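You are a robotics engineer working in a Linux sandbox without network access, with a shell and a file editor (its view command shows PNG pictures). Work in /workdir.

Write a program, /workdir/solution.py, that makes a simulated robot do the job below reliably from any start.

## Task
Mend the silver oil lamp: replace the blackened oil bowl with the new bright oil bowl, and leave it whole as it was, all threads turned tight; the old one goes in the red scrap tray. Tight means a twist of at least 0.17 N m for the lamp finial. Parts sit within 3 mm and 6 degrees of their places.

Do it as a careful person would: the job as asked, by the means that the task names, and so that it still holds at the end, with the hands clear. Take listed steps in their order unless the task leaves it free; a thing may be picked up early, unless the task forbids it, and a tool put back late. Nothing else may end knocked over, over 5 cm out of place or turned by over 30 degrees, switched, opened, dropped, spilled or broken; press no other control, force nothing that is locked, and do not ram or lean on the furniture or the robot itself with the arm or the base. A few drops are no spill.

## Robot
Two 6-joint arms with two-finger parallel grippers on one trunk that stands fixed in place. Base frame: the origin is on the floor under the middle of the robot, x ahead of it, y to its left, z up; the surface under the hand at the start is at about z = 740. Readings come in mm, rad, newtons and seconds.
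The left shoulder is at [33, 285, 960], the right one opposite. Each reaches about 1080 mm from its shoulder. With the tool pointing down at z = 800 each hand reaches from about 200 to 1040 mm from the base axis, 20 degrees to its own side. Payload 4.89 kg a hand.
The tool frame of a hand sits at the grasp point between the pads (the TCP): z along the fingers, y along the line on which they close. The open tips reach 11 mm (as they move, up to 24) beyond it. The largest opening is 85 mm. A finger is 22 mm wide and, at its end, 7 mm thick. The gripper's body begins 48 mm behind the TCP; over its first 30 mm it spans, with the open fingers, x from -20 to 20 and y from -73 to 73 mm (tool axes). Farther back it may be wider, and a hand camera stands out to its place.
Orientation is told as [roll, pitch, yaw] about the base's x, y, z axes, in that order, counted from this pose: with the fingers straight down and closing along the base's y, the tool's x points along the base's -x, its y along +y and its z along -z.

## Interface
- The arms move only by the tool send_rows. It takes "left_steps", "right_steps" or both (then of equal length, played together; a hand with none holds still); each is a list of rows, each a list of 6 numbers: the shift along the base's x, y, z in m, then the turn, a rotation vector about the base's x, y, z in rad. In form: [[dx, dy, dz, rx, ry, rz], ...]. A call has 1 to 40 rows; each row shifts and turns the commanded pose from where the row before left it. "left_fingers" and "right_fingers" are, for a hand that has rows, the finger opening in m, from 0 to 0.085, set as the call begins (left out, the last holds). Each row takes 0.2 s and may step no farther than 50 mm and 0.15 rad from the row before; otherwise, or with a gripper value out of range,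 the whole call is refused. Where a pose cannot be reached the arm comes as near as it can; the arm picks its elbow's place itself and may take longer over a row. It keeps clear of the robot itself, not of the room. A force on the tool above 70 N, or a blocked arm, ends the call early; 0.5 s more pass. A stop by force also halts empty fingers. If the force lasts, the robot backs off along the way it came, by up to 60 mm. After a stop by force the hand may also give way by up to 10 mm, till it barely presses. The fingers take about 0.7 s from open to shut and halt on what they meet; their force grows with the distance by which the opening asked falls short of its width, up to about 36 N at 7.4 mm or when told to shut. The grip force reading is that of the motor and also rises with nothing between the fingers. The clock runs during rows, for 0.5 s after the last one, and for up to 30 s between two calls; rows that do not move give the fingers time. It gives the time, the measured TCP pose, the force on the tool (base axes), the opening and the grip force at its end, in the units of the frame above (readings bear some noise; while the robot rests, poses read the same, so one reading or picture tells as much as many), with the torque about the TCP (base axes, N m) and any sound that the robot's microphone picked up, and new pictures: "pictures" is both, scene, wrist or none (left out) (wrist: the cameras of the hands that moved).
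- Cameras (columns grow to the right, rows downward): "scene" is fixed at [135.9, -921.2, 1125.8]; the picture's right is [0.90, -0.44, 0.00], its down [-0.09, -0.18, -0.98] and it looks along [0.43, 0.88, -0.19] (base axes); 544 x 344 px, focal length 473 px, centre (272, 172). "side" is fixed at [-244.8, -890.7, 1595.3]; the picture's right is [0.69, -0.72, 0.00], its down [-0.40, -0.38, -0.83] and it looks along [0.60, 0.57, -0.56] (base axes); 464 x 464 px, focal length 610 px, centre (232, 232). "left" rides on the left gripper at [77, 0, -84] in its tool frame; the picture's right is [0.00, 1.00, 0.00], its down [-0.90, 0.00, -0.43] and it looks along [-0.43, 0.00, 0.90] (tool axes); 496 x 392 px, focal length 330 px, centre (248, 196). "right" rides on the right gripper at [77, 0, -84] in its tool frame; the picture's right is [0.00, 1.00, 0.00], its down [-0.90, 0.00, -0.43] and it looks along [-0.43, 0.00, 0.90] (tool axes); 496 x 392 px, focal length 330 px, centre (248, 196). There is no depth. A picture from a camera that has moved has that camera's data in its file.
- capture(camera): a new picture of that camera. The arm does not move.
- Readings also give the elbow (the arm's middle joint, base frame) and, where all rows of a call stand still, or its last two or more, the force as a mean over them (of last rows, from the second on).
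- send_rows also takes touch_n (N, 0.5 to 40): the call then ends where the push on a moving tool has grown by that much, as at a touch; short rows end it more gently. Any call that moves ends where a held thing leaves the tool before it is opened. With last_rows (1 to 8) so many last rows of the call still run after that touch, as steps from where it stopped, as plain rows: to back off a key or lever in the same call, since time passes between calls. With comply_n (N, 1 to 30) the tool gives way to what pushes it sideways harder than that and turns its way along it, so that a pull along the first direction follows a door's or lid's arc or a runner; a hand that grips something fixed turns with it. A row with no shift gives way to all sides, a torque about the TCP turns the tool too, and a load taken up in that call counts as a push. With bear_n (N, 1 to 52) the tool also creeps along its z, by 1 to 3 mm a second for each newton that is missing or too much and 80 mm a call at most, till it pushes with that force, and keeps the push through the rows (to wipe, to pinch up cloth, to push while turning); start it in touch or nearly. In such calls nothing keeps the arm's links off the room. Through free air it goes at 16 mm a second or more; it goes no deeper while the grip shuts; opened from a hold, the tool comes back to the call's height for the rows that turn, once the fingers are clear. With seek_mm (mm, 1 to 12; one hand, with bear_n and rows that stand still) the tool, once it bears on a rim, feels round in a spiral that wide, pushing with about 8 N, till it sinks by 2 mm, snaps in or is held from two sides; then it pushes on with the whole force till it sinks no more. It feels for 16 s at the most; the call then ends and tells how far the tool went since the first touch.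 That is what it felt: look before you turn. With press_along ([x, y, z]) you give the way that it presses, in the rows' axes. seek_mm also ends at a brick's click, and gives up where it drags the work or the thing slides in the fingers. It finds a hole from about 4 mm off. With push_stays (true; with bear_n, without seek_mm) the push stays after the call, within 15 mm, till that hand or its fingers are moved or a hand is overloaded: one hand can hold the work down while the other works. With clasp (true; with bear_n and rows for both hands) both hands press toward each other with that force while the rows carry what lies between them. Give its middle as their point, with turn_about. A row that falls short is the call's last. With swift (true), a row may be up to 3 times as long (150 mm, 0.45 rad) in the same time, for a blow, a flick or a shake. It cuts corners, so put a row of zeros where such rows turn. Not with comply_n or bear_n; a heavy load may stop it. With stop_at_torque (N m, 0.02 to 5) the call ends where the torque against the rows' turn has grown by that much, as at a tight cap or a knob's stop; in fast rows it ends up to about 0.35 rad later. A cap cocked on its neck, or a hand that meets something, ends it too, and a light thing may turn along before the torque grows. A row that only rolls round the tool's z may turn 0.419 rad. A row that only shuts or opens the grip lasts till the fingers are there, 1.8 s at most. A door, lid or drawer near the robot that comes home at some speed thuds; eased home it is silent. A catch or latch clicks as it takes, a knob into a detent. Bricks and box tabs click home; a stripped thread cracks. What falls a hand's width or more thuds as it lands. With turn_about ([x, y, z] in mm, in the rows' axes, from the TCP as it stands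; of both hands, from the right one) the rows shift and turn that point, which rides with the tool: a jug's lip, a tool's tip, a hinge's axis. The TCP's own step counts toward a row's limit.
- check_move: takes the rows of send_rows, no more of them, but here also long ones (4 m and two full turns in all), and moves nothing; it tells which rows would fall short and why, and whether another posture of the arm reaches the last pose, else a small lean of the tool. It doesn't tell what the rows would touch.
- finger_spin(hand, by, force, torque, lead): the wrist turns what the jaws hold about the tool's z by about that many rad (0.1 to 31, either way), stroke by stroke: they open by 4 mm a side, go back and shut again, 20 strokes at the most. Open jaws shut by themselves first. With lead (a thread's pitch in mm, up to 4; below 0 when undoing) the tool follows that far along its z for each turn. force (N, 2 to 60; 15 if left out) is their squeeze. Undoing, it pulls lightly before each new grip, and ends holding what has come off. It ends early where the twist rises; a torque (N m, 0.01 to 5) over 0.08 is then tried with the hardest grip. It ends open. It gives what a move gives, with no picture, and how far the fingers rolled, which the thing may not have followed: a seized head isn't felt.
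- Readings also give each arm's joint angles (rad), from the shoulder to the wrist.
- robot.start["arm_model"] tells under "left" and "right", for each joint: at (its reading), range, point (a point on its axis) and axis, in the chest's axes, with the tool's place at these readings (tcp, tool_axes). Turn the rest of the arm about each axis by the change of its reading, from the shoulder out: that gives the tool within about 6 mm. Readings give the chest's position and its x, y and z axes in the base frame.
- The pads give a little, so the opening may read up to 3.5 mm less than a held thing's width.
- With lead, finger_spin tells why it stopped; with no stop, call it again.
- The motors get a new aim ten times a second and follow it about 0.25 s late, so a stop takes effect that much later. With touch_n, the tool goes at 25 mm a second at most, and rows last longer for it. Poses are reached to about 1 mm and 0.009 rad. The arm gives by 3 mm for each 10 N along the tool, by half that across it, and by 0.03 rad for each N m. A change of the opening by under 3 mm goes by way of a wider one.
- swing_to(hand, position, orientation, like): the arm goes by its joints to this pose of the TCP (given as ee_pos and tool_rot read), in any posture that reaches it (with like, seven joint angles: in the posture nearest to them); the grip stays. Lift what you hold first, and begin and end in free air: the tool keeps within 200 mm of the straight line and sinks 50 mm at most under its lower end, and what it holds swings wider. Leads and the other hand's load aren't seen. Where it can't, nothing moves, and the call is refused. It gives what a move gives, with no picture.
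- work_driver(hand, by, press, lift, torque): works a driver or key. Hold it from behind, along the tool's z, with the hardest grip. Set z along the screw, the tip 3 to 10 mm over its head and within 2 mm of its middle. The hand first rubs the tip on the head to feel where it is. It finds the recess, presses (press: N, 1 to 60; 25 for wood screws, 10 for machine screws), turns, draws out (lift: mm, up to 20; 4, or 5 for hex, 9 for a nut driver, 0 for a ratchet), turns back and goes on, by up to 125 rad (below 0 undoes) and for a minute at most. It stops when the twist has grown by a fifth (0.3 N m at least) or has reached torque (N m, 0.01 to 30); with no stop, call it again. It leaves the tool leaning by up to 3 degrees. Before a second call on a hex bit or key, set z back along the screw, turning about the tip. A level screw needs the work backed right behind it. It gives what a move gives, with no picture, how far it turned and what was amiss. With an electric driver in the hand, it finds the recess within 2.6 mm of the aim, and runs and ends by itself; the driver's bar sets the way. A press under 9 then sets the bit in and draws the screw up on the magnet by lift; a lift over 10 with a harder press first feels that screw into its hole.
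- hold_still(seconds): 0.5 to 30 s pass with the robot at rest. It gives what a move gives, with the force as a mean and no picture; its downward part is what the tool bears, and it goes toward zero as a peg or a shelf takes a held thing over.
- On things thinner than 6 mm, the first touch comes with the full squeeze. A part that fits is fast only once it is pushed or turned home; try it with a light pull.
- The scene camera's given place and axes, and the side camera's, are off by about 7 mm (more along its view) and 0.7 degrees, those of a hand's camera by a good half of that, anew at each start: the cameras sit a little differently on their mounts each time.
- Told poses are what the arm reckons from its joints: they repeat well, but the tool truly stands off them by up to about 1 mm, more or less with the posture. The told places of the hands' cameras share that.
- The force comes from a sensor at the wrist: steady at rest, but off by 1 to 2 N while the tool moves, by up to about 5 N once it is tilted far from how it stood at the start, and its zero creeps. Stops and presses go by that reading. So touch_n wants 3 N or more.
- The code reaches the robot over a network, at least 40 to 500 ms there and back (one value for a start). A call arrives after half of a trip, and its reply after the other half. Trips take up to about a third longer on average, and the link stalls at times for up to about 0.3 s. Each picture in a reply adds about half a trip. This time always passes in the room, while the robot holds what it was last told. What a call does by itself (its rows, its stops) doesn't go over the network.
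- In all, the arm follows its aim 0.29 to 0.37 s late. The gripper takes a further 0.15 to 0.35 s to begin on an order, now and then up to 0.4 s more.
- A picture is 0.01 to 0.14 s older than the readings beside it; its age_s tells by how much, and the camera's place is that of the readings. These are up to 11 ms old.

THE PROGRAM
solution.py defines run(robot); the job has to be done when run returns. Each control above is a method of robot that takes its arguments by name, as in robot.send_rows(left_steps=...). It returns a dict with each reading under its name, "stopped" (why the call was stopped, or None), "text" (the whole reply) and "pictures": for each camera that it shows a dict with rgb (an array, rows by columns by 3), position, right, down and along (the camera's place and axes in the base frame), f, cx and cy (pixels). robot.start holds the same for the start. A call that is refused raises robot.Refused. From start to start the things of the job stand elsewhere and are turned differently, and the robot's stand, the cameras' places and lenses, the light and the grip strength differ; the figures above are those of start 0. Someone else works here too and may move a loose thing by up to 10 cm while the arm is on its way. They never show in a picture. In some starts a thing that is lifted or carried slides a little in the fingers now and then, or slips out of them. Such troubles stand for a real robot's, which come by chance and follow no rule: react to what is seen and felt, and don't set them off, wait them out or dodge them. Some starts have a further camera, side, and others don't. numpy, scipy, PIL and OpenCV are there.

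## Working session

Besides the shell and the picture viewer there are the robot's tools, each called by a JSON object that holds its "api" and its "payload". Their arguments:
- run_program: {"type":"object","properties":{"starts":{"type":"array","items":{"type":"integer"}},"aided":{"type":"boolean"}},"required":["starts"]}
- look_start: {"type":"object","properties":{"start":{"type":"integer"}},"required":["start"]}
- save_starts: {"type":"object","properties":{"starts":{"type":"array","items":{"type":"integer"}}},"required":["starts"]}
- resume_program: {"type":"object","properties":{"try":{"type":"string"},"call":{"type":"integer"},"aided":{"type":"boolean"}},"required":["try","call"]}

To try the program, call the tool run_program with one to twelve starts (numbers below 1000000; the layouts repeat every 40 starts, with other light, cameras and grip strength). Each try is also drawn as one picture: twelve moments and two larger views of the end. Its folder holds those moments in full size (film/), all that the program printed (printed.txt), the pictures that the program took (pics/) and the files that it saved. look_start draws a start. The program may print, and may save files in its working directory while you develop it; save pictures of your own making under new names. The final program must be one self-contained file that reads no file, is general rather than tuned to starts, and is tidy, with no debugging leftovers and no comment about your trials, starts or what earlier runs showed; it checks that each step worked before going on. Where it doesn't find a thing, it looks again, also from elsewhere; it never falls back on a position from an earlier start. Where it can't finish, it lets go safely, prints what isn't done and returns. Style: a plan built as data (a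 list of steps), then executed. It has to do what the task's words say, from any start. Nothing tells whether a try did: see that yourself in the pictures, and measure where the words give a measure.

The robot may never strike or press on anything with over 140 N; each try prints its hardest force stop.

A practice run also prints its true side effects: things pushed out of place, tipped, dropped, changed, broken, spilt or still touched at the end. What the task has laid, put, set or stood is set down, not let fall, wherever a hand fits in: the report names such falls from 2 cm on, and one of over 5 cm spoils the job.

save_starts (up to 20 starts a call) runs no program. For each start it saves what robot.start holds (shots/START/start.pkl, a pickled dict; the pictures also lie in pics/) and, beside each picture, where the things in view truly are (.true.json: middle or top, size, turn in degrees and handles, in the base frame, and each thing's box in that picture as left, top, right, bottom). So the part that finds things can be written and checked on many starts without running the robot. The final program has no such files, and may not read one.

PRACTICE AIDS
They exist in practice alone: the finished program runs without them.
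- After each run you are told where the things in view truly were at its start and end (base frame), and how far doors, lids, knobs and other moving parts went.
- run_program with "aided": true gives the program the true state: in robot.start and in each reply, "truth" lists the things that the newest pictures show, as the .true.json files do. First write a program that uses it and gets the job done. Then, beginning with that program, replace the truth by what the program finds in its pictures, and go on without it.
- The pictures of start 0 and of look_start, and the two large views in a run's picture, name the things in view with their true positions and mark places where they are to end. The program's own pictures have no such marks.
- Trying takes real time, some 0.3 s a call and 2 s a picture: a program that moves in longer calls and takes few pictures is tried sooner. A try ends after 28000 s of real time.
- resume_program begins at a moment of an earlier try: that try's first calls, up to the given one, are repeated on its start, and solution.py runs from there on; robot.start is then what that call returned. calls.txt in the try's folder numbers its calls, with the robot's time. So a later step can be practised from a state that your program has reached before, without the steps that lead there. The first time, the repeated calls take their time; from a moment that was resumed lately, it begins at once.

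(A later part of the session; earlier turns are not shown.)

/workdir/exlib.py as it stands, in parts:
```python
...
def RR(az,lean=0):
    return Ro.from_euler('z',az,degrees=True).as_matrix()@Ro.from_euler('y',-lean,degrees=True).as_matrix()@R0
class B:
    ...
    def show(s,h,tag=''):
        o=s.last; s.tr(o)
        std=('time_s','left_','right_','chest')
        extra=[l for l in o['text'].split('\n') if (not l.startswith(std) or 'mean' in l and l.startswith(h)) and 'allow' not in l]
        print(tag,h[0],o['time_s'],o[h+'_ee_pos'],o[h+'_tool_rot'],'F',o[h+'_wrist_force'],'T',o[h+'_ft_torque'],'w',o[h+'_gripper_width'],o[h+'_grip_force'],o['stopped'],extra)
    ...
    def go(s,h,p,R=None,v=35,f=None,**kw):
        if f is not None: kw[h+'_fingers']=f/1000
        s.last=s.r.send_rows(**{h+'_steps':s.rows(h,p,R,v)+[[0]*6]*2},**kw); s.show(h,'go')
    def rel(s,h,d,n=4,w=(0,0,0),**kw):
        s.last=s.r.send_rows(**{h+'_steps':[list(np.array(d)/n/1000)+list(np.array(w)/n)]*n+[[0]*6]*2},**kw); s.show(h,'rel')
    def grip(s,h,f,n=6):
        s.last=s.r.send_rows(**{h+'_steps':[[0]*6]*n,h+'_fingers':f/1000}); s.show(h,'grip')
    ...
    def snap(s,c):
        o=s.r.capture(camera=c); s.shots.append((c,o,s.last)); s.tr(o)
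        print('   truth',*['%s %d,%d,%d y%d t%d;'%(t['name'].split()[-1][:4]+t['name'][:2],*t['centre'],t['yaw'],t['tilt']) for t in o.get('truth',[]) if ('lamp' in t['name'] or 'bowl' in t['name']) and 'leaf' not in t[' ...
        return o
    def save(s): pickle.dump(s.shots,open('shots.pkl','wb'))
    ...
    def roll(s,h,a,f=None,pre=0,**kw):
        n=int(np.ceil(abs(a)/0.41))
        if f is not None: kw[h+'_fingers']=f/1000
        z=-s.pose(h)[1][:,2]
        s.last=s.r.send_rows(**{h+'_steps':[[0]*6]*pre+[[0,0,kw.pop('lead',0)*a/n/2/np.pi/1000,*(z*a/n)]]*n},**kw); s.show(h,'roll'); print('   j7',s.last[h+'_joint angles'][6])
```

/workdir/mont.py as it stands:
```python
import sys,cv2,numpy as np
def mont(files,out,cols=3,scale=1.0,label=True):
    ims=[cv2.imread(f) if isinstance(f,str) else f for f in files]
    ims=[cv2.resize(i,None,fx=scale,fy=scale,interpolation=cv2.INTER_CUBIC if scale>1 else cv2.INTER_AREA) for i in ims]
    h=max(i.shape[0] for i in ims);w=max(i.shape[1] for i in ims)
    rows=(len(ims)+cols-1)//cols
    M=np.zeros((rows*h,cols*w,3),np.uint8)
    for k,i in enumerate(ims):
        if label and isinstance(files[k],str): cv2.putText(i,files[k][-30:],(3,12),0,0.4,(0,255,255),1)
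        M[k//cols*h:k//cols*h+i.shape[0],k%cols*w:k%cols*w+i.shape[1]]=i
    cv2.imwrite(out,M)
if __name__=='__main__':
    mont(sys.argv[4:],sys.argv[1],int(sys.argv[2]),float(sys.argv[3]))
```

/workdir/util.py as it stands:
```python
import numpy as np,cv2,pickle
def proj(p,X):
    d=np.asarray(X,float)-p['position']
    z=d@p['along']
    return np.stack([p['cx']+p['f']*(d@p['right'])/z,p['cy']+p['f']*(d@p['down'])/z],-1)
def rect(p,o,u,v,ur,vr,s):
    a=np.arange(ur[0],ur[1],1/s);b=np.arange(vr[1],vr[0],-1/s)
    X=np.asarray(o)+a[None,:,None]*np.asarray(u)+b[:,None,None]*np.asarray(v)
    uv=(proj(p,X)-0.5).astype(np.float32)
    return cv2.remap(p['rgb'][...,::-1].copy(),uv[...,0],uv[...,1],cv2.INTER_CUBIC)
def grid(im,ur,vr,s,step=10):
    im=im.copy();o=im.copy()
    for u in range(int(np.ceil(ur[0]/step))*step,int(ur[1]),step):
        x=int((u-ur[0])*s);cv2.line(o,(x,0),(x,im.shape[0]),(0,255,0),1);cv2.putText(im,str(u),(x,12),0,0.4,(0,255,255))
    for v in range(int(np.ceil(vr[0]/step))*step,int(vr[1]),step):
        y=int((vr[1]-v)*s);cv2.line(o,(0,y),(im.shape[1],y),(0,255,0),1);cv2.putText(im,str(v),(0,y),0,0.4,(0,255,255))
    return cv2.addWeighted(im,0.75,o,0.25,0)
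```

```bash
cd /workdir; ls runs; d=$(ls -d runs/* | tail -2|head -1); cat $d/printed.txt | sed 's/right_mean force/mf/' | cut -c1-200
```

```text
003_start1
004_start1
005_start1
006_start1
006_start3
go l 3.7 [400.2, 419.2, 1149.5] [0.0, 0.0, 0.002] F [0.4, -0.4, -0.2] T [0.06, 0.04, -0.01] w 85.0 0.1 None ['left_mean force: [0.13, 0.52, -0.04]']
go r 6.8 [428.4, -153.2, 1019.6] [0.0, 0.002, 0.695] F [0.2, -0.3, 0.4] T [0.05, 0.01, 0.0] w 45.2 0.0 None ['mf: [0.06, 0.32, 0.17]']
fine r 7.7 [428.4, -153.3, 1019.6] [0.0, 0.0, 0.703] F [-0.1, -0.6, 0.2] T [0.07, -0.01, -0.01] w 45.2 0.1 None []
fine r 8.5 [427.5, -152.5, 1020.7] [0.0, 0.0, 0.695] F [0.5, -0.1, 0.0] T [0.02, 0.07, 0.0] w 45.2 0.0 None []
fine r 9.4 [427.5, -153.6, 1019.6] [0.0, 0.0, 0.695] F [0.0, 0.1, 0.5] T [-0.01, -0.01, -0.01] w 45.2 0.1 None []
   truth footla 428,-153,846 y-66 t0; stemla 428,-153,825 y-66 t0; bowlbr 517,-2,769 y-29 t0; collfl 428,-153,914 y-66 t0; finila 428,-153,949 y-66 t0; bowlbl 428,-153,883 y-66 t0;
-0.367
roll r 10.9 [427.5, -153.6, 1019.5] [0.002, 0.0, 1.906] F [-0.2, 0.1, 0.3] T [-0.01, -0.03, 0.0] w 45.2 0.1 None []
   j7 -1.58
fine r 11.8 [428.4, -152.0, 1020.6] [0.002, 0.0, 1.904] F [-0.1, -0.3, 0.1] T [0.05, -0.02, 0.0] w 45.2 0.0 None []
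fine r 12.7 [428.0, -153.4, 1020.0] [-0.007, 0.0, 1.896] F [-0.3, 0.1, 0.5] T [-0.01, -0.04, -0.01] w 45.2 0.1 None []
fine r 13.6 [428.0, -153.4, 1019.9] [0.002, 0.0, 1.904] F [-0.3, 0.1, 0.2] T [-0.02, -0.06, -0.01] w 45.2 0.0 None []
   truth footla 428,-153,846 y-66 t0; stemla 428,-153,825 y-66 t0; bowlbr 517,-2,769 y-29 t0; collfl 428,-153,914 y-66 t0; finila 428,-153,949 y-66 t0; bowlbl 428,-153,883 y-66 t0;
roll r 16.0 [428.1, -153.5, 1020.0] [-0.004, -0.002, -1.241] F [0.1, 0.1, 0.3] T [-0.03, 0.02, -0.01] w 45.2 0.0 None []
   j7 1.569
fine r 16.9 [427.9, -152.4, 1019.9] [0.005, -0.002, -1.239] F [0.1, -0.3, 0.1] T [0.03, 0.01, 0.0] w 45.2 0.0 None []
fine r 17.7 [428.0, -153.6, 1019.9] [-0.004, -0.002, -1.239] F [-0.1, 0.2, 0.0] T [-0.03, -0.02, 0.0] w 45.2 0.0 None []
fine r 18.6 [427.9, -152.5, 1019.8] [0.007, 0.007, -1.237] F [-0.2, 0.0, 0.0] T [0.0, -0.03, -0.01] w 45.2 0.0 None []
   truth footla 428,-153,846 y-66 t0; stemla 428,-153,825 y-66 t0; bowlbr 517,-2,769 y-29 t0; collfl 428,-153,914 y-66 t0; finila 428,-153,949 y-66 t0; bowlbl 428,-153,883 y-66 t0;
roll r 20.0 [428.3, -152.4, 1019.7] [-0.005, 0.005, -2.463] F [-0.2, -0.4, 0.2] T [0.06, -0.03, 0.0] w 45.2 0.1 None []
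   j7 2.789
go r 22.1 [427.5, -152.9, 953.4] [-0.005, 0.002, -2.459] F [-0.3, 0.0, 0.2] T [0.0, -0.04, 0.0] w 45.2 0.1 None ['mf: [0.18, 0.22, 0.12]']
fine r 23.0 [427.5, -152.9, 953.4] [0.002, 0.0, -2.461] F [0.2, 0.1, 0.3] T [-0.02, 0.03, 0.0] w 45.2 0.1 None []
fine r 23.9 [428.7, -153.5, 952.6] [0.002, 0.0, -2.459] F [-0.2, -0.1, 0.3] T [0.02, -0.03, 0.0] w 45.2 0.2 None []
fine r 24.8 [428.5, -152.8, 952.5] [0.002, 0.0, -2.459] F [0.2, 0.2, 0.1] T [-0.05, 0.01, -0.01] w 45.2 0.1 None []
   truth footla 428,-153,846 y-66 t0; stemla 428,-153,825 y-66 t0; bowlbr 517,-2,769 y-29 t0; collfl 428,-153,914 y-66 t0; finila 428,-153,949 y-66 t0; bowlbl 428,-153,883 y-66 t0;
grip r 26.7 [427.9, -153.5, 953.3] [-0.005, 0.003, -2.461] F [1.4, -1.3, -0.2] T [-0.06, -0.07, -0.03] w 25.0 38.2 None ['mf: [0.9, -1.09, 0.16]']
roll r 30.2 [428.2, -153.2, 954.2] [0.002, -0.005, 3.126] F [1.2, -2.7, 0.1] T [0.0, -0.03, -0.02] w 25.0 38.4 None []
   j7 -2.798
   truth footla 428,-153,846 y-66 t0; stemla 428,-153,825 y-66 t0; bowlbr 517,-2,769 y-29 t0; collfl 428,-153,914 y-66 t0; finila 428,-153,950 y-106 t0; bowlbl 428,-153,883 y-66 t0;
roll r 34.6 [428.0, -152.9, 954.4] [-0.01, -0.003, -2.464] F [-0.2, 0.1, -0.5] T [0.0, -0.03, -0.01] w 35.5 0.0 None []
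   j7 2.789
fine r 35.5 [428.0, -153.0, 953.6] [0.004, 0.0, -2.463] F [-0.5, -0.1, 0.1] T [0.02, -0.07, -0.01] w 35.5 0.1 None []
fine r 36.4 [428.0, -153.0, 954.6] [0.004, 0.0, -2.463] F [-0.4, -0.1, -0.4] T [0.02, -0.06, -0.01] w 35.5 0.0 None []
fine r 37.3 [428.1, -153.0, 953.9] [-0.009, -0.004, -2.462] F [0.2, -0.4, -0.1] T [0.06, 0.03, 0.0] w 35.5 0.0 None []
grip r 39.0 [428.2, -153.3, 954.0] [-0.007, -0.004, -2.454] F [1.1, -1.0, -0.3] T [-0.02, 0.0, -0.01] w 25.0 40.6 None ['mf: [0.89, -0.8, 0.03]']
roll r 42.4 [428.1, -153.4, 954.8] [0.002, -0.002, 3.133] F [1.2, -2.8, 0.0] T [-0.22, -0.1, -0.04] w 25.0 40.2 None []
   j7 -2.805
roll r 46.8 [428.5, -153.0, 955.4] [-0.007, -0.006, -2.459] F [-0.2, 0.2, 0.4] T [-0.02, -0.02, -0.01] w 35.5 0.1 None []
   j7 2.786
fine r 47.7 [427.1, -153.2, 954.2] [0.003, -0.002, -2.459] F [-0.1, 0.2, 0.4] T [-0.02, -0.02, 0.0] w 35.5 0.1 None []
fine r 48.6 [428.1, -153.2, 955.5] [0.003, 0.0, -2.459] F [-0.1, -0.1, 0.1] T [0.02, -0.02, -0.01] w 35.5 0.1 None []
fine r 49.5 [428.2, -153.0, 954.2] [-0.003, 0.002, -2.468] F [0.1, 0.3, 0.1] T [-0.03, 0.01, -0.01] w 35.5 0.1 None []
grip r 51.2 [428.3, -153.1, 954.2] [-0.003, 0.002, -2.468] F [0.1, 0.0, 0.4] T [-0.07, -0.02, -0.01] w 25.0 39.0 None ['mf: [0.13, 0.13, 0.3]']
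roll r 54.6 [428.4, -153.2, 955.0] [0.002, -0.002, 3.124] F [1.1, -2.1, -0.3] T [-0.02, 0.06, -0.03] w 25.0 39.8 None []
   j7 -2.794
roll r 59.1 [428.3, -152.3, 955.7] [-0.007, -0.002, -2.47] F [0.2, -0.3, 0.1] T [0.05, 0.02, -0.01] w 35.5 0.2 None []
   j7 2.796
fine r 60.0 [427.7, -153.7, 955.9] [0.002, -0.006, -2.461] F [-0.1, 0.1, 0.1] T [0.0, -0.02, -0.01] w 35.5 0.1 None []
fine r 60.9 [428.2, -152.3, 955.7] [0.005, 0.004, -2.461] F [-0.1, -0.1, 0.3] T [0.02, -0.03, -0.01] w 35.5 0.1 None []
fine r 61.8 [427.4, -153.4, 955.8] [-0.004, 0.007, -2.461] F [-0.3, 0.1, 0.0] T [-0.01, -0.04, -0.01] w 35.5 0.0 None []
grip r 63.7 [427.4, -153.4, 955.9] [-0.004, 0.007, -2.459] F [0.1, -0.1, 0.4] T [-0.01, 0.0, 0.02] w 24.6 39.0 None ['mf: [0.03, 0.18, 0.03]']
roll r 67.2 [427.4, -153.4, 956.7] [-0.003, -0.003, 3.128] F [0.1, 0.2, 0.3] T [-0.14, 0.1, -0.04] w 24.6 39.3 None []
   j7 -2.803
   truth footla 428,-153,846 y-66 t0; stemla 428,-153,825 y-66 t0; bowlbr 517,-2,769 y-29 t0; collfl 428,-153,914 y-66 t0; finila 428,-153,952 y133 t0; bowlbl 428,-153,883 y-66 t0;
roll r 71.9 [427.7, -153.4, 956.8] [-0.01, 0.002, -2.461] F [0.3, -0.4, 0.7] T [0.07, 0.03, -0.01] w 36.3 0.1 None []
   j7 2.782
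fine r 72.8 [427.8, -153.3, 956.8] [-0.002, -0.002, -2.459] F [0.1, 0.1, 0.2] T [-0.01, 0.02, -0.01] w 36.3 0.1 None []
fine r 73.7 [428.9, -152.7, 956.6] [-0.002, -0.002, -2.459] F [0.1, -0.1, -0.1] T [0.02, 0.0, -0.01] w 36.3 0.0 None []
fine r 74.6 [427.6, -152.5, 956.3] [-0.002, -0.002, -2.459] F [0.0, 0.0, 0.2] T [0.01, 0.0, -0.01] w 36.3 0.2 None []
grip r 77.3 [427.9, -153.2, 956.6] [0.002, 0.007, -2.459] F [0.2, -0.3, -0.2] T [0.01, 0.01, 0.01] w 24.6 44.2 None ['mf: [0.5, -0.56, 0.21]']
roll r 80.8 [428.0, -153.3, 957.5] [0.0, 0.0, 3.124] F [1.1, -0.4, -0.8] T [-0.02, -0.06, -0.05] w 24.6 43.9 None []
   j7 -2.796
roll r 85.3 [427.6, -152.6, 957.9] [-0.002, 0.0, -2.464] F [-0.2, 0.0, 0.5] T [0.01, -0.03, -0.01] w 35.9 0.0 None []
   j7 2.793
fine r 86.2 [427.6, -152.6, 957.9] [-0.002, 0.0, -2.461] F [-0.3, -0.2, 0.4] T [0.04, -0.04, -0.01] w 35.9 0.0 None []
fine r 87.0 [428.7, -153.4, 956.6] [-0.002, 0.0, -2.461] F [-0.2, 0.0, 0.7] T [0.0, -0.03, -0.02] w 35.9 0.0 None []
fine r 87.9 [427.3, -153.1, 957.5] [0.008, 0.004, -2.461] F [-0.1, 0.1, 0.5] T [-0.02, -0.01, -0.02] w 35.9 0.0 None []
grip r 89.6 [427.8, -152.9, 957.6] [0.007, 0.004, -2.461] F [2.1, 1.4, 0.7] T [0.03, 0.0, -0.01] w 24.6 36.2 None ['mf: [1.52, 1.11, 0.44]']
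roll r 94.0 [428.1, -153.1, 958.4] [-0.001, 0.002, 3.126] F [0.1, 0.1, -1.3] T [-0.01, 0.02, 0.0] w 24.6 43.9 None []
   j7 -2.798
rel r 95.2 [428.1, -153.1, 958.4] [-0.001, 0.002, 3.126] F [0.3, 0.4, -7.0] T [0.0, 0.04, -0.02] w 24.6 43.9 None ['mf: [0.38, 0.52, -6.7]']
rel r 96.5 [428.1, -153.1, 958.4] [-0.001, 0.002, 3.126] F [-0.3, 0.0, -4.5] T [0.01, 0.01, -0.02] w 24.6 44.1 None ['mf: [-0.44, 0.22, -4.68]']
roll r 102.3 [427.8, -153.4, 958.7] [0.004, 0.004, -2.461] F [0.1, 0.2, 0.4] T [-0.02, 0.01, -0.01] w 35.9 0.1 None []
   j7 2.789
fine r 103.2 [427.8, -153.4, 958.7] [0.004, 0.004, -2.459] F [-0.2, 0.1, 0.4] T [-0.02, -0.03, -0.01] w 35.9 0.1 None []
fine r 104.1 [427.7, -152.4, 958.1] [-0.007, -0.002, -2.459] F [0.1, 0.3, 0.3] T [-0.04, 0.01, -0.01] w 35.9 0.2 None []
fine r 105.0 [428.1, -153.5, 958.1] [0.0, -0.003, -2.47] F [-0.4, 0.2, -0.1] T [-0.02, -0.06, -0.01] w 35.9 0.0 None []
grip r 106.8 [427.9, -153.2, 958.1] [0.0, -0.003, -2.47] F [-1.0, 1.4, 0.4] T [0.01, 0.01, -0.02] w 24.6 36.9 None ['mf: [-0.78, 1.06, 0.36]']
roll r 110.3 [428.2, -152.9, 959.9] [0.0, 0.0, 3.124] F [-0.3, 0.1, -0.6] T [-0.03, -0.05, -0.02] w 24.6 37.1 None []
   j7 -2.796
rel r 111.6 [428.1, -153.1, 961.6] [0.0, 0.0, 3.124] F [0.0, 0.2, -0.5] T [-0.02, 0.0, -0.02] w 24.6 37.3 None ['mf: [-0.08, 0.2, -0.48]']
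rel r 112.9 [428.3, -153.0, 960.1] [0.0, 0.0, 3.124] F [0.1, -0.1, -0.5] T [-0.01, 0.03, -0.02] w 24.6 36.6 None ['mf: [0.0, -0.04, -0.18]']
roll r 117.5 [428.8, -153.0, 960.0] [0.004, -0.004, -2.468] F [-0.1, 0.3, 0.0] T [-0.05, -0.02, -0.02] w 36.3 0.2 None []
   j7 2.798
fine r 118.4 [427.3, -153.6, 958.9] [-0.002, 0.007, -2.459] F [-0.1, 0.5, 0.4] T [-0.08, -0.02, -0.01] w 36.3 0.2 None []
fine r 119.3 [428.4, -152.1, 959.5] [0.005, -0.005, -2.459] F [0.0, 0.2, 0.3] T [-0.02, 0.0, -0.03] w 36.3 0.0 None []
fine r 120.2 [427.8, -153.4, 959.2] [-0.003, -0.002, -2.459] F [0.3, -0.1, 0.2] T [0.01, 0.04, -0.02] w 36.3 0.0 None []
grip r 122.0 [428.0, -153.3, 959.2] [-0.003, 0.0, -2.461] F [0.2, 0.5, 0.4] T [-0.06, 0.0, -0.02] w 24.6 36.4 None ['mf: [0.0, 0.21, 0.2]']
roll r 125.5 [427.9, -153.2, 960.4] [0.0, -0.001, 3.123] F [0.0, 0.1, 0.2] T [-0.02, -0.01, -0.02] w 24.6 36.3 None []
   j7 -2.794
   truth footla 429,-153,846 y-66 t0; stemla 429,-153,825 y-66 t0; bowlbr 517,-2,769 y-29 t0; collfl 429,-153,914 y-66 t0; finila 429,-153,956 y-26 t0; bowlbl 429,-153,883 y-66 t0;
rel r 126.9 [428.0, -152.8, 962.2] [0.0, -0.001, 3.121] F [0.4, 0.4, -0.1] T [-0.06, 0.05, -0.02] w 24.6 36.4 None ['mf: [0.18, 0.34, -0.07]']
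rel r 128.8 [427.8, -153.1, 981.8] [0.0, -0.001, 3.121] F [-0.1, 0.2, -0.2] T [-0.03, -0.02, -0.02] w 24.6 37.0 None ['mf: [0.01, 0.14, -0.59]']
   truth footla 429,-153,846 y-66 t0; stemla 429,-153,825 y-66 t0; bowlbr 517,-2,769 y-29 t0; collfl 429,-153,914 y-66 t0; finila 429,-153,978 y-26 t0; bowlbl 429,-153,883 y-66 t0;
```

```bash
cd /workdir; cat exlib.py > solution.py; cat >> solution.py <<'E'
def run(robot):
    global print
    f=open('log.txt','w');import builtins
    print=lambda *a:builtins.print(*a,file=f,flush=True)
    b=B(robot);h='left'
    N=np.array(b.T['bright oil bowl']['centre'][:2])
    b.go(h,[*N,840],RR(0));b.snap(h)
    steps=[[.0002,0,0,0,0,0]]*7+[[0,.0002,0,0,0,0]]*6+[[0,-.0002,0,0,0,0]]*6+[[0,0,0,0,0,.002]]*6+[[0,0,0,.002,0,0]]*6
    for s in steps:
        b.last=robot.send_rows(left_steps=[s]);b.show(h);b.snap(h)
    b.save()
E
```

```text
(no output)
```

{"api": "run_program", "payload": {"starts": [1], "aided": true}}

```text
start 1: the program ran to its end; ended at 34 s after 64 calls; force stops 0; side effects: none; picture: runs/007_start1/film.png
truly, at the start (base frame, mm): lamp foot middle [428.0, -153.0, 846.0], turned -66.0 degrees; lamp stem middle [428.0, -153.0, 825.0], turned -66.0 degrees; bright oil bowl middle [517.0, -2.0, 769.0], turned -29.0 degrees; fluted lamp collar middle [428.0, -153.0, 914.0], turned -66.0 degrees; lamp finial middle [428.0, -153.0, 949.0], turned -66.0 degrees; blackened oil bowl middle [428.0, -153.0, 883.0], turned -66.0 degrees; scrap tray top [505.0, -310.0, 756.0], turned -90.0 degrees; red scrap tray middle [505.0, -310.0, 764.0], turned -90.0 degrees; blue work board middle [515.0, -150.0, 746.0], turned -90.0 degrees
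truly, at the end (base frame, mm): lamp foot middle [428.0, -153.0, 846.0], turned -66.0 degrees; lamp stem middle [428.0, -153.0, 825.0], turned -66.0 degrees; bright oil bowl middle [517.0, -2.0, 769.0], turned -29.0 degrees; fluted lamp collar middle [428.0, -153.0, 914.0], turned -66.0 degrees; lamp finial middle [428.0, -153.0, 949.0], turned -66.0 degrees; blackened oil bowl middle [428.0, -153.0, 883.0], turned -66.0 degrees; scrap tray top [505.0, -310.0, 756.0], turned -90.0 degrees; blue work board middle [515.0, -150.0, 746.0], turned -90.0 degrees; red scrap tray middle [505.0, -310.0, 764.0], turned -90.0 degrees; lamp leaflet middle [850.0, -99.0, 873.0], turned -96.0 degrees; blue work t-shirt middle [699.0, 291.0, 790.0], its own corners (two of the hem, then the upper outer ends) [[656.0, 192.0, 746.0], [674.0, 224.0, 745.0], [739.0, 194.0, 774.0], [724.0, 194.0, 748.0]], the middle of its top edge [720.0, 350.0, 822.0], 13% lying open; washing basket middle [785.0, 294.0, 770.0], turned -90.0 degrees
```

```bash
cd /workdir; python3 - <<'E'
from util import *
from scipy.spatial.transform import Rotation as Ro
np.set_printoptions(suppress=True,linewidth=200)
S=pickle.load(open('runs/007_start1/shots.pkl','rb'))
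for c,o,l in S:
    p=o['pictures'][c]
    u,v=proj(p,[519,-3,786]).astype(int)
    g=p['rgb'][v-14:v+15,u-14:u+15].mean(2)
    w=np.clip((150-g)/80,0,1);yy,xx=np.mgrid[-14:15,-14:15]
    uv=np.array([(w*xx).sum(),(w*yy).sum()])/w.sum()+[u,v]+.5
    d=p['along']+(uv[0]-p['cx'])/p['f']*p['right']+(uv[1]-p['cy'])/p['f']*p['down']
    X=p['position']+d*(786-p['position'][2])/d[2]
    R=Ro.from_euler('xyz',l['left_tool_rot']).as_matrix()@np.diag([-1,1,-1])
    print(l['left_ee_pos'],l['left_tool_rot'],uv.round(2),X[:2].round(2),(R.T@(p['position']-l['left_ee_pos'])).round(1),np.array(l['left_joint angles'])[[0,1,3,4,5,6]])
E
```

```text
[516.2, -2.1, 840.1] [0.0, 0.0, 0.002] [246.97 224.36] [521.28  -2.83] [ 76.4  -0.  -84.7] [0.529 0.504 1.759 2.262 1.571 0.531]
[516.2, -2.1, 840.3] [0.0, 0.0, 0.002] [246.98 224.25] [521.3   -2.83] [ 76.4  -0.  -84.6] [0.529 0.504 1.759 2.262 1.571 0.531]
[517.7, -2.7, 839.9] [0.0, 0.0, 0.002] [248.12 222.04] [521.36  -2.85] [ 76.5  -0.  -84.8] [0.529 0.506 1.754 2.26  1.571 0.531]
[517.6, -2.7, 840.0] [0.0, 0.0, 0.002] [248.16 222.04] [521.4   -2.95] [ 76.4  -0.1 -84.7] [0.529 0.506 1.754 2.26  1.571 0.531]
[517.6, -2.7, 839.9] [0.0, 0.0, 0.002] [248.14 222.03] [521.4   -2.85] [ 76.4  -0.  -84.8] [0.529 0.506 1.754 2.26  1.571 0.531]
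[517.6, -2.7, 839.9] [0.0, 0.0, 0.002] [248.14 222.04] [521.4   -2.85] [ 76.4  -0.  -84.8] [0.529 0.506 1.754 2.26  1.571 0.531]
[517.6, -2.7, 839.9] [0.0, 0.0, 0.002] [248.15 222.03] [521.4   -2.95] [ 76.4  -0.1 -84.8] [0.529 0.506 1.754 2.26  1.571 0.531]
[518.5, -2.4, 840.2] [0.0, 0.0, 0.002] [247.44 220.28] [521.32  -2.7 ] [ 76.4   0.2 -84.6] [0.527 0.508 1.754 2.26  1.571 0.529]
[518.5, -2.4, 840.2] [0.0, 0.0, 0.002] [247.54 220.34] [521.27  -2.66] [ 76.5   0.2 -84.6] [0.527 0.508 1.754 2.26  1.571 0.529]
[518.5, -2.4, 840.2] [0.0, 0.0, 0.002] [247.53 220.33] [521.27  -2.66] [ 76.5   0.2 -84.6] [0.527 0.508 1.754 2.26  1.571 0.529]
[518.2, -1.4, 839.9] [0.0, 0.0, 0.002] [245.46 220.9 ] [521.09  -3.01] [ 76.7  -0.1 -84.9] [0.527 0.506 1.756 2.262 1.571 0.527]
[518.1, -1.4, 839.9] [0.0, 0.0, 0.002] [245.48 220.95] [521.11  -2.98] [ 76.6  -0.1 -84.9] [0.527 0.506 1.756 2.262 1.571 0.527]
[518.1, -1.4, 839.9] [0.0, 0.0, 0.002] [245.49 220.95] [521.11  -3.08] [ 76.6  -0.2 -84.9] [0.527 0.506 1.756 2.262 1.571 0.527]
[518.1, -1.4, 839.9] [0.0, 0.0, 0.002] [245.5  220.95] [521.11  -3.07] [ 76.6  -0.2 -84.9] [0.527 0.506 1.756 2.262 1.571 0.527]
[518.1, -1.4, 839.9] [0.0, 0.0, 0.002] [245.49 220.94] [521.11  -3.08] [ 76.6  -0.2 -84.9] [0.527 0.506 1.756 2.262 1.571 0.527]
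[518.1, -1.4, 839.9] [0.0, 0.0, 0.002] [245.51 220.99] [521.14  -3.07] [ 76.6  -0.2 -84.9] [0.527 0.506 1.756 2.262 1.571 0.527]
[518.1, -1.4, 839.9] [0.0, 0.0, 0.002] [245.55 220.97] [521.12  -3.05] [ 76.6  -0.2 -84.9] [0.527 0.506 1.756 2.262 1.571 0.527]
[518.1, -1.4, 839.9] [0.0, 0.0, 0.002] [245.55 220.97] [521.12  -3.05] [ 76.6  -0.2 -84.9] [0.527 0.506 1.756 2.262 1.571 0.527]
[518.2, -2.4, 840.0] [0.0, 0.0, 0.002] [247.53 220.48] [521.17  -2.93] [ 76.3  -0.1 -84.7] [0.527 0.508 1.754 2.26  1.571 0.529]
[518.2, -2.4, 840.0] [0.0, 0.0, 0.002] [247.5  220.38] [521.2   -2.96] [ 76.3  -0.1 -84.8] [0.527 0.508 1.754 2.26  1.571 0.529]
[518.2, -2.4, 840.0] [0.0, 0.0, 0.002] [247.5  220.39] [521.2   -2.96] [ 76.3  -0.1 -84.8] [0.527 0.508 1.754 2.26  1.571 0.529]
[518.3, -2.4, 840.0] [0.0, 0.0, 0.002] [247.5  220.34] [521.17  -2.96] [ 76.4  -0.1 -84.8] [0.527 0.508 1.754 2.26  1.571 0.529]
[518.2, -2.4, 840.0] [0.0, 0.0, 0.002] [247.5  220.39] [521.2   -2.96] [ 76.3  -0.1 -84.8] [0.527 0.508 1.754 2.26  1.571 0.529]
[518.2, -2.4, 840.0] [0.0, 0.0, 0.01] [247.51 220.45] [521.22  -2.78] [ 76.3  -0.  -84.7] [0.527 0.508 1.754 2.26  1.571 0.538]
[518.2, -2.4, 840.0] [0.0, 0.0, 0.01] [247.51 220.45] [521.22  -2.72] [ 76.3   0.1 -84.7] [0.527 0.508 1.754 2.26  1.571 0.538]
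[518.2, -2.4, 840.0] [0.0, 0.0, 0.01] [247.49 220.44] [521.22  -2.71] [ 76.3   0.1 -84.7] [0.527 0.508 1.754 2.26  1.571 0.538]
[518.2, -2.4, 840.0] [0.0, 0.0, 0.01] [247.51 220.45] [521.22  -2.7 ] [ 76.3   0.1 -84.7] [0.527 0.508 1.754 2.26  1.571 0.538]
[518.2, -2.4, 840.0] [0.0, 0.0, 0.01] [247.53 220.45] [521.22  -2.81] [ 76.3  -0.  -84.7] [0.527 0.508 1.754 2.26  1.571 0.538]
[518.2, -2.4, 840.0] [0.0, 0.0, 0.01] [247.51 220.45] [521.22  -2.72] [ 76.3   0.1 -84.7] [0.527 0.508 1.754 2.26  1.571 0.538]
[518.3, -2.5, 840.0] [0.009, 0.002, 0.011] [246.79 220.57] [521.16  -2.87] [ 76.3   0.  -84.9] [0.531 0.51  1.747 2.25  1.576 0.539]
[518.2, -2.5, 840.0] [0.009, 0.004, 0.011] [246.79 220.72] [521.2   -2.78] [ 76.4   0.1 -84.7] [0.531 0.51  1.747 2.25  1.576 0.539]
[518.3, -2.4, 840.0] [0.009, 0.004, 0.011] [246.76 220.68] [521.18  -2.79] [ 76.5  -0.  -84.7] [0.531 0.51  1.747 2.25  1.576 0.539]
```

```bash
cd /workdir; cat >> exlib.py <<'E'
import builtins
_f=open('log.txt','w')
print=lambda *a:builtins.print(*a,file=_f,flush=True)
E
cat exlib.py > solution.py; cat >> solution.py <<'E'
def run(robot):
    b=B(robot);h='right'
    L=np.array([428.5,-153]);N=np.array([517,-2]);P1=[590,-190];P2=[600,-110];R=RR(20)
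    b.rel(h,[0,0,40],n=2);b.roll(h,np.radians(-159));b.snap(h)
    b.go(h,[*P1,1020],R);b.go(h,[*P1,786],R);b.rel(h,[0,0,-12],n=6,touch_n=3);b.snap(h);b.grip(h,45,3);b.rel(h,[0,0,60],n=2);b.snap(h)
    b.go(h,[*P1,1000],R);b.go(h,[*L,1000],R,f=50);b.snap(h);b.go(h,[*L,929],R);b.snap(h);b.grip(h,20,3);b.snap(h)
    b.rel(h,[0,0,45],n=9,touch_n=5);b.snap(h);b.go(h,[*L,1000],R);b.snap(h)
    b.go(h,[*P2,1000],R);b.go(h,[*P2,790],R);b.rel(h,[0,0,-14],n=7,touch_n=3);b.grip(h,50,3);b.snap(h);b.rel(h,[0,0,60],n=2);b.snap(h)
    b.go(h,[*P2,1000],R);b.go(h,[*L,1000],R,f=42);b.go(h,[*L,903],R);b.snap(h);b.grip(h,10,3);b.snap(h)
    b.rel(h,[0,0,80],n=16,touch_n=6);b.snap(h);b.go(h,[*L,1000],R)
    b.go(h,[505,-310,1000],R);b.go(h,[505,-310,803],R);b.rel(h,[0,0,-14],n=7,touch_n=3);b.grip(h,42,3);b.rel(h,[0,0,60],n=2);b.snap(h)
    b.go(h,[505,-310,1000],R);b.go(h,[*L,1000],R);b.snap(h);b.go(h,[*L,950],R);b.snap(h);b.go(h,[*L,1000],R)
    R2=RR(57)
    b.go(h,[*N,1000],R2);b.go(h,[*N,850],R2);b.snap(h);b.go(h,[*N,789],R2);b.snap(h);b.grip(h,10,3);b.snap(h)
    b.go(h,[*N,990],R2);b.go(h,[*L,990],R);b.snap(h);b.snap('side')
    b.save()
    for off in ([0,0],[1,0],[2,0],[0,1.5],[3,0]):
        print('offset',off)
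        b.go(h,[*(L+off),981],R);b.rel(h,[0,0,-16],n=8,touch_n=4);b.snap(h)
        if off==[3,0]:
            b.last=robot.send_rows(right_steps=[[0]*6]*3,bear_n=8,seek_mm=5);b.show(h,'seek');b.snap(h)
        else: b.go(h,[*(L+off),985],R,v=8)
    b.save()
E
cat > lg.sh <<'E'
d=${1:-$(ls -d runs/* | tail -1)}; sed -E "s/'?(right|left)_mean force/mf/; s/ None / /; s/stemla [^;]*;//" $d/log.txt | cut -c1-${2:-260}
E
chmod +x lg.sh
```

```text
(no output)
```

{"api": "resume_program", "payload": {"try": "runs/006_start1", "call": 76, "aided": true}}

```text
start 1: the program ran to its end; ended at 258 s after 81 calls; force stops 0; side effects: lamp foot is still touched; picture: runs/008_start1/film.png
truly, at the start (base frame, mm): lamp foot middle [428.0, -153.0, 846.0], turned -66.0 degrees; lamp stem middle [428.0, -153.0, 825.0], turned -66.0 degrees; bright oil bowl middle [517.0, -2.0, 769.0], turned -29.0 degrees; fluted lamp collar middle [428.0, -153.0, 914.0], turned -66.0 degrees; lamp finial middle [428.0, -153.0, 949.0], turned -66.0 degrees; blackened oil bowl middle [428.0, -153.0, 883.0], turned -66.0 degrees; scrap tray top [505.0, -310.0, 756.0], turned -90.0 degrees; red scrap tray middle [505.0, -310.0, 764.0], turned -90.0 degrees; blue work board middle [515.0, -150.0, 746.0], turned -90.0 degrees
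truly, at the end (base frame, mm): lamp foot middle [427.0, -152.0, 847.0], turned -66.0 degrees; lamp stem middle [427.0, -152.0, 826.0], turned -66.0 degrees; bright oil bowl middle [517.0, -3.0, 769.0], turned -33.0 degrees; fluted lamp collar middle [600.0, -110.0, 766.0], turned -66.0 degrees; lamp finial middle [591.0, -192.0, 773.0], turned -178.0 degrees; blackened oil bowl middle [506.0, -310.0, 773.0], turned -66.0 degrees; scrap tray top [505.0, -310.0, 756.0], turned -90.0 degrees; blue work board middle [515.0, -150.0, 746.0], turned -90.0 degrees; red scrap tray middle [505.0, -310.0, 764.0], turned -90.0 degrees; lamp leaflet middle [850.0, -99.0, 873.0], turned -96.0 degrees
```

```bash
cd /workdir; ./lg.sh | awk '/offset/{p=1} p||/^(rel|grip)/' ; d=$(ls -d runs/* | tail -1); python3 mont.py v/a.png 5 0.8 $(ls $d/pics/*.png | head -22)
```

```text
rel r 131.0 [427.0, -153.2, 1022.5] [0.0, 0.0, 3.12] F [-0.2, 0.1, -0.5] T [-0.01, -0.03, -0.03] w 19.5 24.6 [mf: [-0.25, -0.04, -0.24]']
rel r 138.8 [590.5, -190.8, 792.3] [0.005, -0.005, 0.342] F [1.3, -0.1, 1.9] T [-0.01, -0.03, -0.02] w 19.5 24.6 stopped in row 2 (right hand): the force on the tool changed by as much as was asked; the commanded pose now lies on the row's line, as far along a
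grip r 140.8 [590.4, -190.7, 792.3] [0.007, 0.005, 0.342] F [0.1, 0.3, 0.4] T [-0.06, 0.01, -0.01] w 45.2 0.0 [mf: [0.1, 0.23, 0.44]']
rel r 142.2 [589.8, -190.2, 852.0] [0.007, 0.005, 0.342] F [0.0, 0.0, 0.2] T [0.0, -0.01, -0.04] w 45.2 0.1 [mf: [-0.17, -0.05, 0.32]']
grip r 150.3 [429.0, -152.5, 928.7] [-0.002, 0.005, 0.351] F [0.0, 0.3, 0.4] T [-0.02, -0.01, -0.01] w 30.8 41.0 [mf: [-0.03, 0.04, 0.41]']
rel r 153.3 [429.0, -152.6, 974.5] [-0.002, 0.005, 0.351] F [0.3, 0.5, -0.9] T [-0.07, 0.04, -0.03] w 30.8 41.2 [mf: [0.2, 0.3, -0.68]']
rel r 161.5 [600.6, -110.4, 781.1] [-0.004, -0.002, 0.351] F [-0.1, 0.1, 1.1] T [-0.01, -0.01, 0.0] w 30.8 41.6 stopped in row 7 (right hand): the force on the tool changed by as much as was asked; the commanded pose now lies on the row's line, as far along as
grip r 163.2 [600.6, -110.4, 781.1] [-0.004, -0.002, 0.351] F [0.2, 0.2, 0.7] T [-0.02, 0.02, -0.01] w 50.3 0.0 [mf: [-0.05, -0.02, 0.69]']
rel r 164.8 [600.4, -110.1, 840.8] [-0.004, -0.002, 0.351] F [-0.4, 0.2, -0.1] T [-0.03, -0.07, -0.03] w 50.3 0.1 [mf: [-0.34, -0.06, 0.17]']
grip r 172.9 [428.3, -153.0, 903.5] [-0.002, 0.002, 0.342] F [0.0, 0.1, 0.4] T [-0.01, -0.04, 0.01] w 24.2 44.9 [mf: [0.04, 0.07, 0.38]']
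rel r 177.3 [428.4, -153.1, 983.2] [-0.002, 0.002, 0.342] F [0.1, -0.1, -0.8] T [0.03, 0.01, -0.03] w 24.2 44.9 [mf: [0.01, 0.0, -1.03]']
rel r 185.1 [505.7, -309.8, 793.5] [-0.003, -0.002, 0.351] F [0.2, 0.5, 0.5] T [-0.06, -0.03, -0.01] w 23.8 44.6 stopped in row 7 (right hand): the force on the tool changed by as much as was asked; the commanded pose now lies on the row's line, as far along a
grip r 186.7 [505.7, -309.8, 793.5] [-0.005, -0.002, 0.351] F [0.0, 0.5, 0.8] T [-0.07, -0.01, 0.0] w 41.7 0.0 [mf: [0.05, 0.35, 0.55]']
rel r 188.2 [505.3, -309.9, 853.7] [-0.005, -0.002, 0.351] F [-0.1, 0.0, -0.3] T [-0.01, -0.03, -0.03] w 41.7 0.1 [mf: [-0.41, 0.17, 0.21]']
grip r 203.6 [517.3, -1.8, 788.7] [-0.002, 0.002, 0.993] F [0.1, 0.1, 0.2] T [-0.01, 0.03, 0.0] w 23.8 45.2 [mf: [0.08, 0.12, 0.44]']
offset [0, 0]
go r 209.8 [428.5, -153.1, 981.1] [0.005, -0.002, 0.343] F [-0.2, 0.1, 0.9] T [-0.01, -0.04, -0.01] w 9.8 0.1 [mf: [0.08, 0.12, 0.41]']
rel r 212.5 [428.0, -153.2, 965.2] [0.005, -0.002, 0.343] F [0.4, -0.2, 0.9] T [0.02, 0.05, -0.01] w 9.8 0.0 [mf: [0.05, -0.03, 0.75]']
   truth footla 429,-153,846 y-66 t0;  bowlbr 517,-3,769 y-33 t0; collfl 600,-110,766 y-66 t0; finila 591,-192,773 y-178 t0; bowlbl 506,-310,773 y-66 t0;
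go r 214.2 [428.7, -153.1, 985.2] [-0.003, -0.002, 0.352] F [0.4, 0.2, -0.4] T [-0.04, 0.05, -0.03] w 9.8 0.1 [mf: [0.16, 0.11, -0.07]']
offset [1, 0]
go r 215.5 [430.0, -152.5, 981.0] [-0.003, 0.007, 0.344] F [0.3, 0.0, 0.2] T [-0.01, 0.03, -0.02] w 9.8 0.1 [mf: [0.26, 0.05, 0.33]']
rel r 218.2 [429.6, -152.8, 965.2] [-0.003, 0.007, 0.344] F [-0.2, 0.2, 0.2] T [-0.02, -0.03, 0.0] w 9.8 0.3 [mf: [0.04, 0.0, 0.43]']
   truth footla 429,-153,846 y-66 t0;  bowlbr 517,-3,769 y-33 t0; collfl 600,-110,766 y-66 t0; finila 591,-192,773 y-178 t0; bowlbl 506,-310,773 y-66 t0;
go r 220.0 [429.3, -152.9, 984.4] [0.005, -0.002, 0.353] F [0.2, 0.1, -0.1] T [-0.01, 0.02, -0.03] w 9.8 0.1 [mf: [0.08, 0.04, -0.01]']
offset [2, 0]
go r 221.3 [430.6, -153.5, 981.3] [-0.004, -0.002, 0.353] F [-0.2, 0.2, 0.2] T [-0.04, -0.05, -0.01] w 9.8 0.2 [mf: [0.04, 0.13, 0.28]']
rel r 224.0 [430.9, -153.3, 965.4] [-0.004, -0.002, 0.353] F [0.3, 0.2, 0.3] T [-0.03, 0.04, 0.0] w 9.8 0.1 [mf: [0.14, 0.02, 0.35]']
   truth footla 429,-153,846 y-66 t0;  bowlbr 517,-3,769 y-33 t0; collfl 600,-110,766 y-66 t0; finila 591,-192,773 y-178 t0; bowlbl 506,-310,773 y-66 t0;
go r 225.8 [430.9, -153.1, 984.5] [0.005, -0.004, 0.344] F [0.1, -0.1, -0.1] T [0.01, 0.0, -0.01] w 9.8 0.0 [mf: [-0.04, -0.06, -0.05]']
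offset [0, 1.5]
go r 227.1 [428.2, -151.8, 981.2] [-0.003, 0.006, 0.353] F [0.3, 0.1, 0.1] T [-0.02, 0.03, 0.0] w 9.8 0.1 [mf: [0.3, 0.0, 0.23]']
rel r 229.7 [428.3, -151.5, 965.0] [-0.004, 0.007, 0.353] F [0.2, 0.3, 0.5] T [-0.05, 0.0, 0.0] w 9.8 0.1 [mf: [0.2, 0.1, 0.56]']
   truth footla 429,-153,846 y-66 t0;  bowlbr 517,-3,769 y-33 t0; collfl 600,-110,766 y-66 t0; finila 591,-192,773 y-178 t0; bowlbl 506,-310,773 y-66 t0;
go r 231.5 [428.6, -151.6, 984.9] [-0.004, -0.004, 0.344] F [0.1, 0.2, 0.0] T [-0.03, 0.01, -0.02] w 9.8 0.0 [mf: [0.15, 0.04, 0.19]']
offset [3, 0]
go r 232.8 [431.2, -152.6, 981.6] [0.005, -0.003, 0.352] F [0.1, -0.1, 0.3] T [0.01, 0.01, -0.01] w 9.8 0.1 [mf: [0.16, 0.01, 0.23]']
rel r 235.5 [431.2, -152.5, 965.6] [0.005, -0.003, 0.352] F [0.3, 0.2, 0.8] T [-0.05, 0.04, 0.0] w 9.8 0.0 [mf: [0.23, 0.15, 0.74]']
   truth footla 429,-153,846 y-66 t0;  bowlbr 517,-3,769 y-33 t0; collfl 600,-110,766 y-66 t0; finila 591,-192,773 y-178 t0; bowlbl 506,-310,773 y-66 t0;
seek r 258.1 [427.2, -150.8, 892.5] [0.009, 0.005, 0.353] F [4.8, -2.8, 9.7] T [0.17, 0.25, 0.01] w 9.8 0.1 [mf: [0.06, -0.01, 6.58]', 'the right tool went since the first touch: [-4.5, 1.4, 1.2]']
   truth footla 427,-152,847 y-66 t1;  bowlbr 517,-3,769 y-33 t0; collfl 600,-110,766 y-66 t0; finila 591,-192,773 y-178 t0; bowlbl 506,-310,773 y-66 t0;
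```

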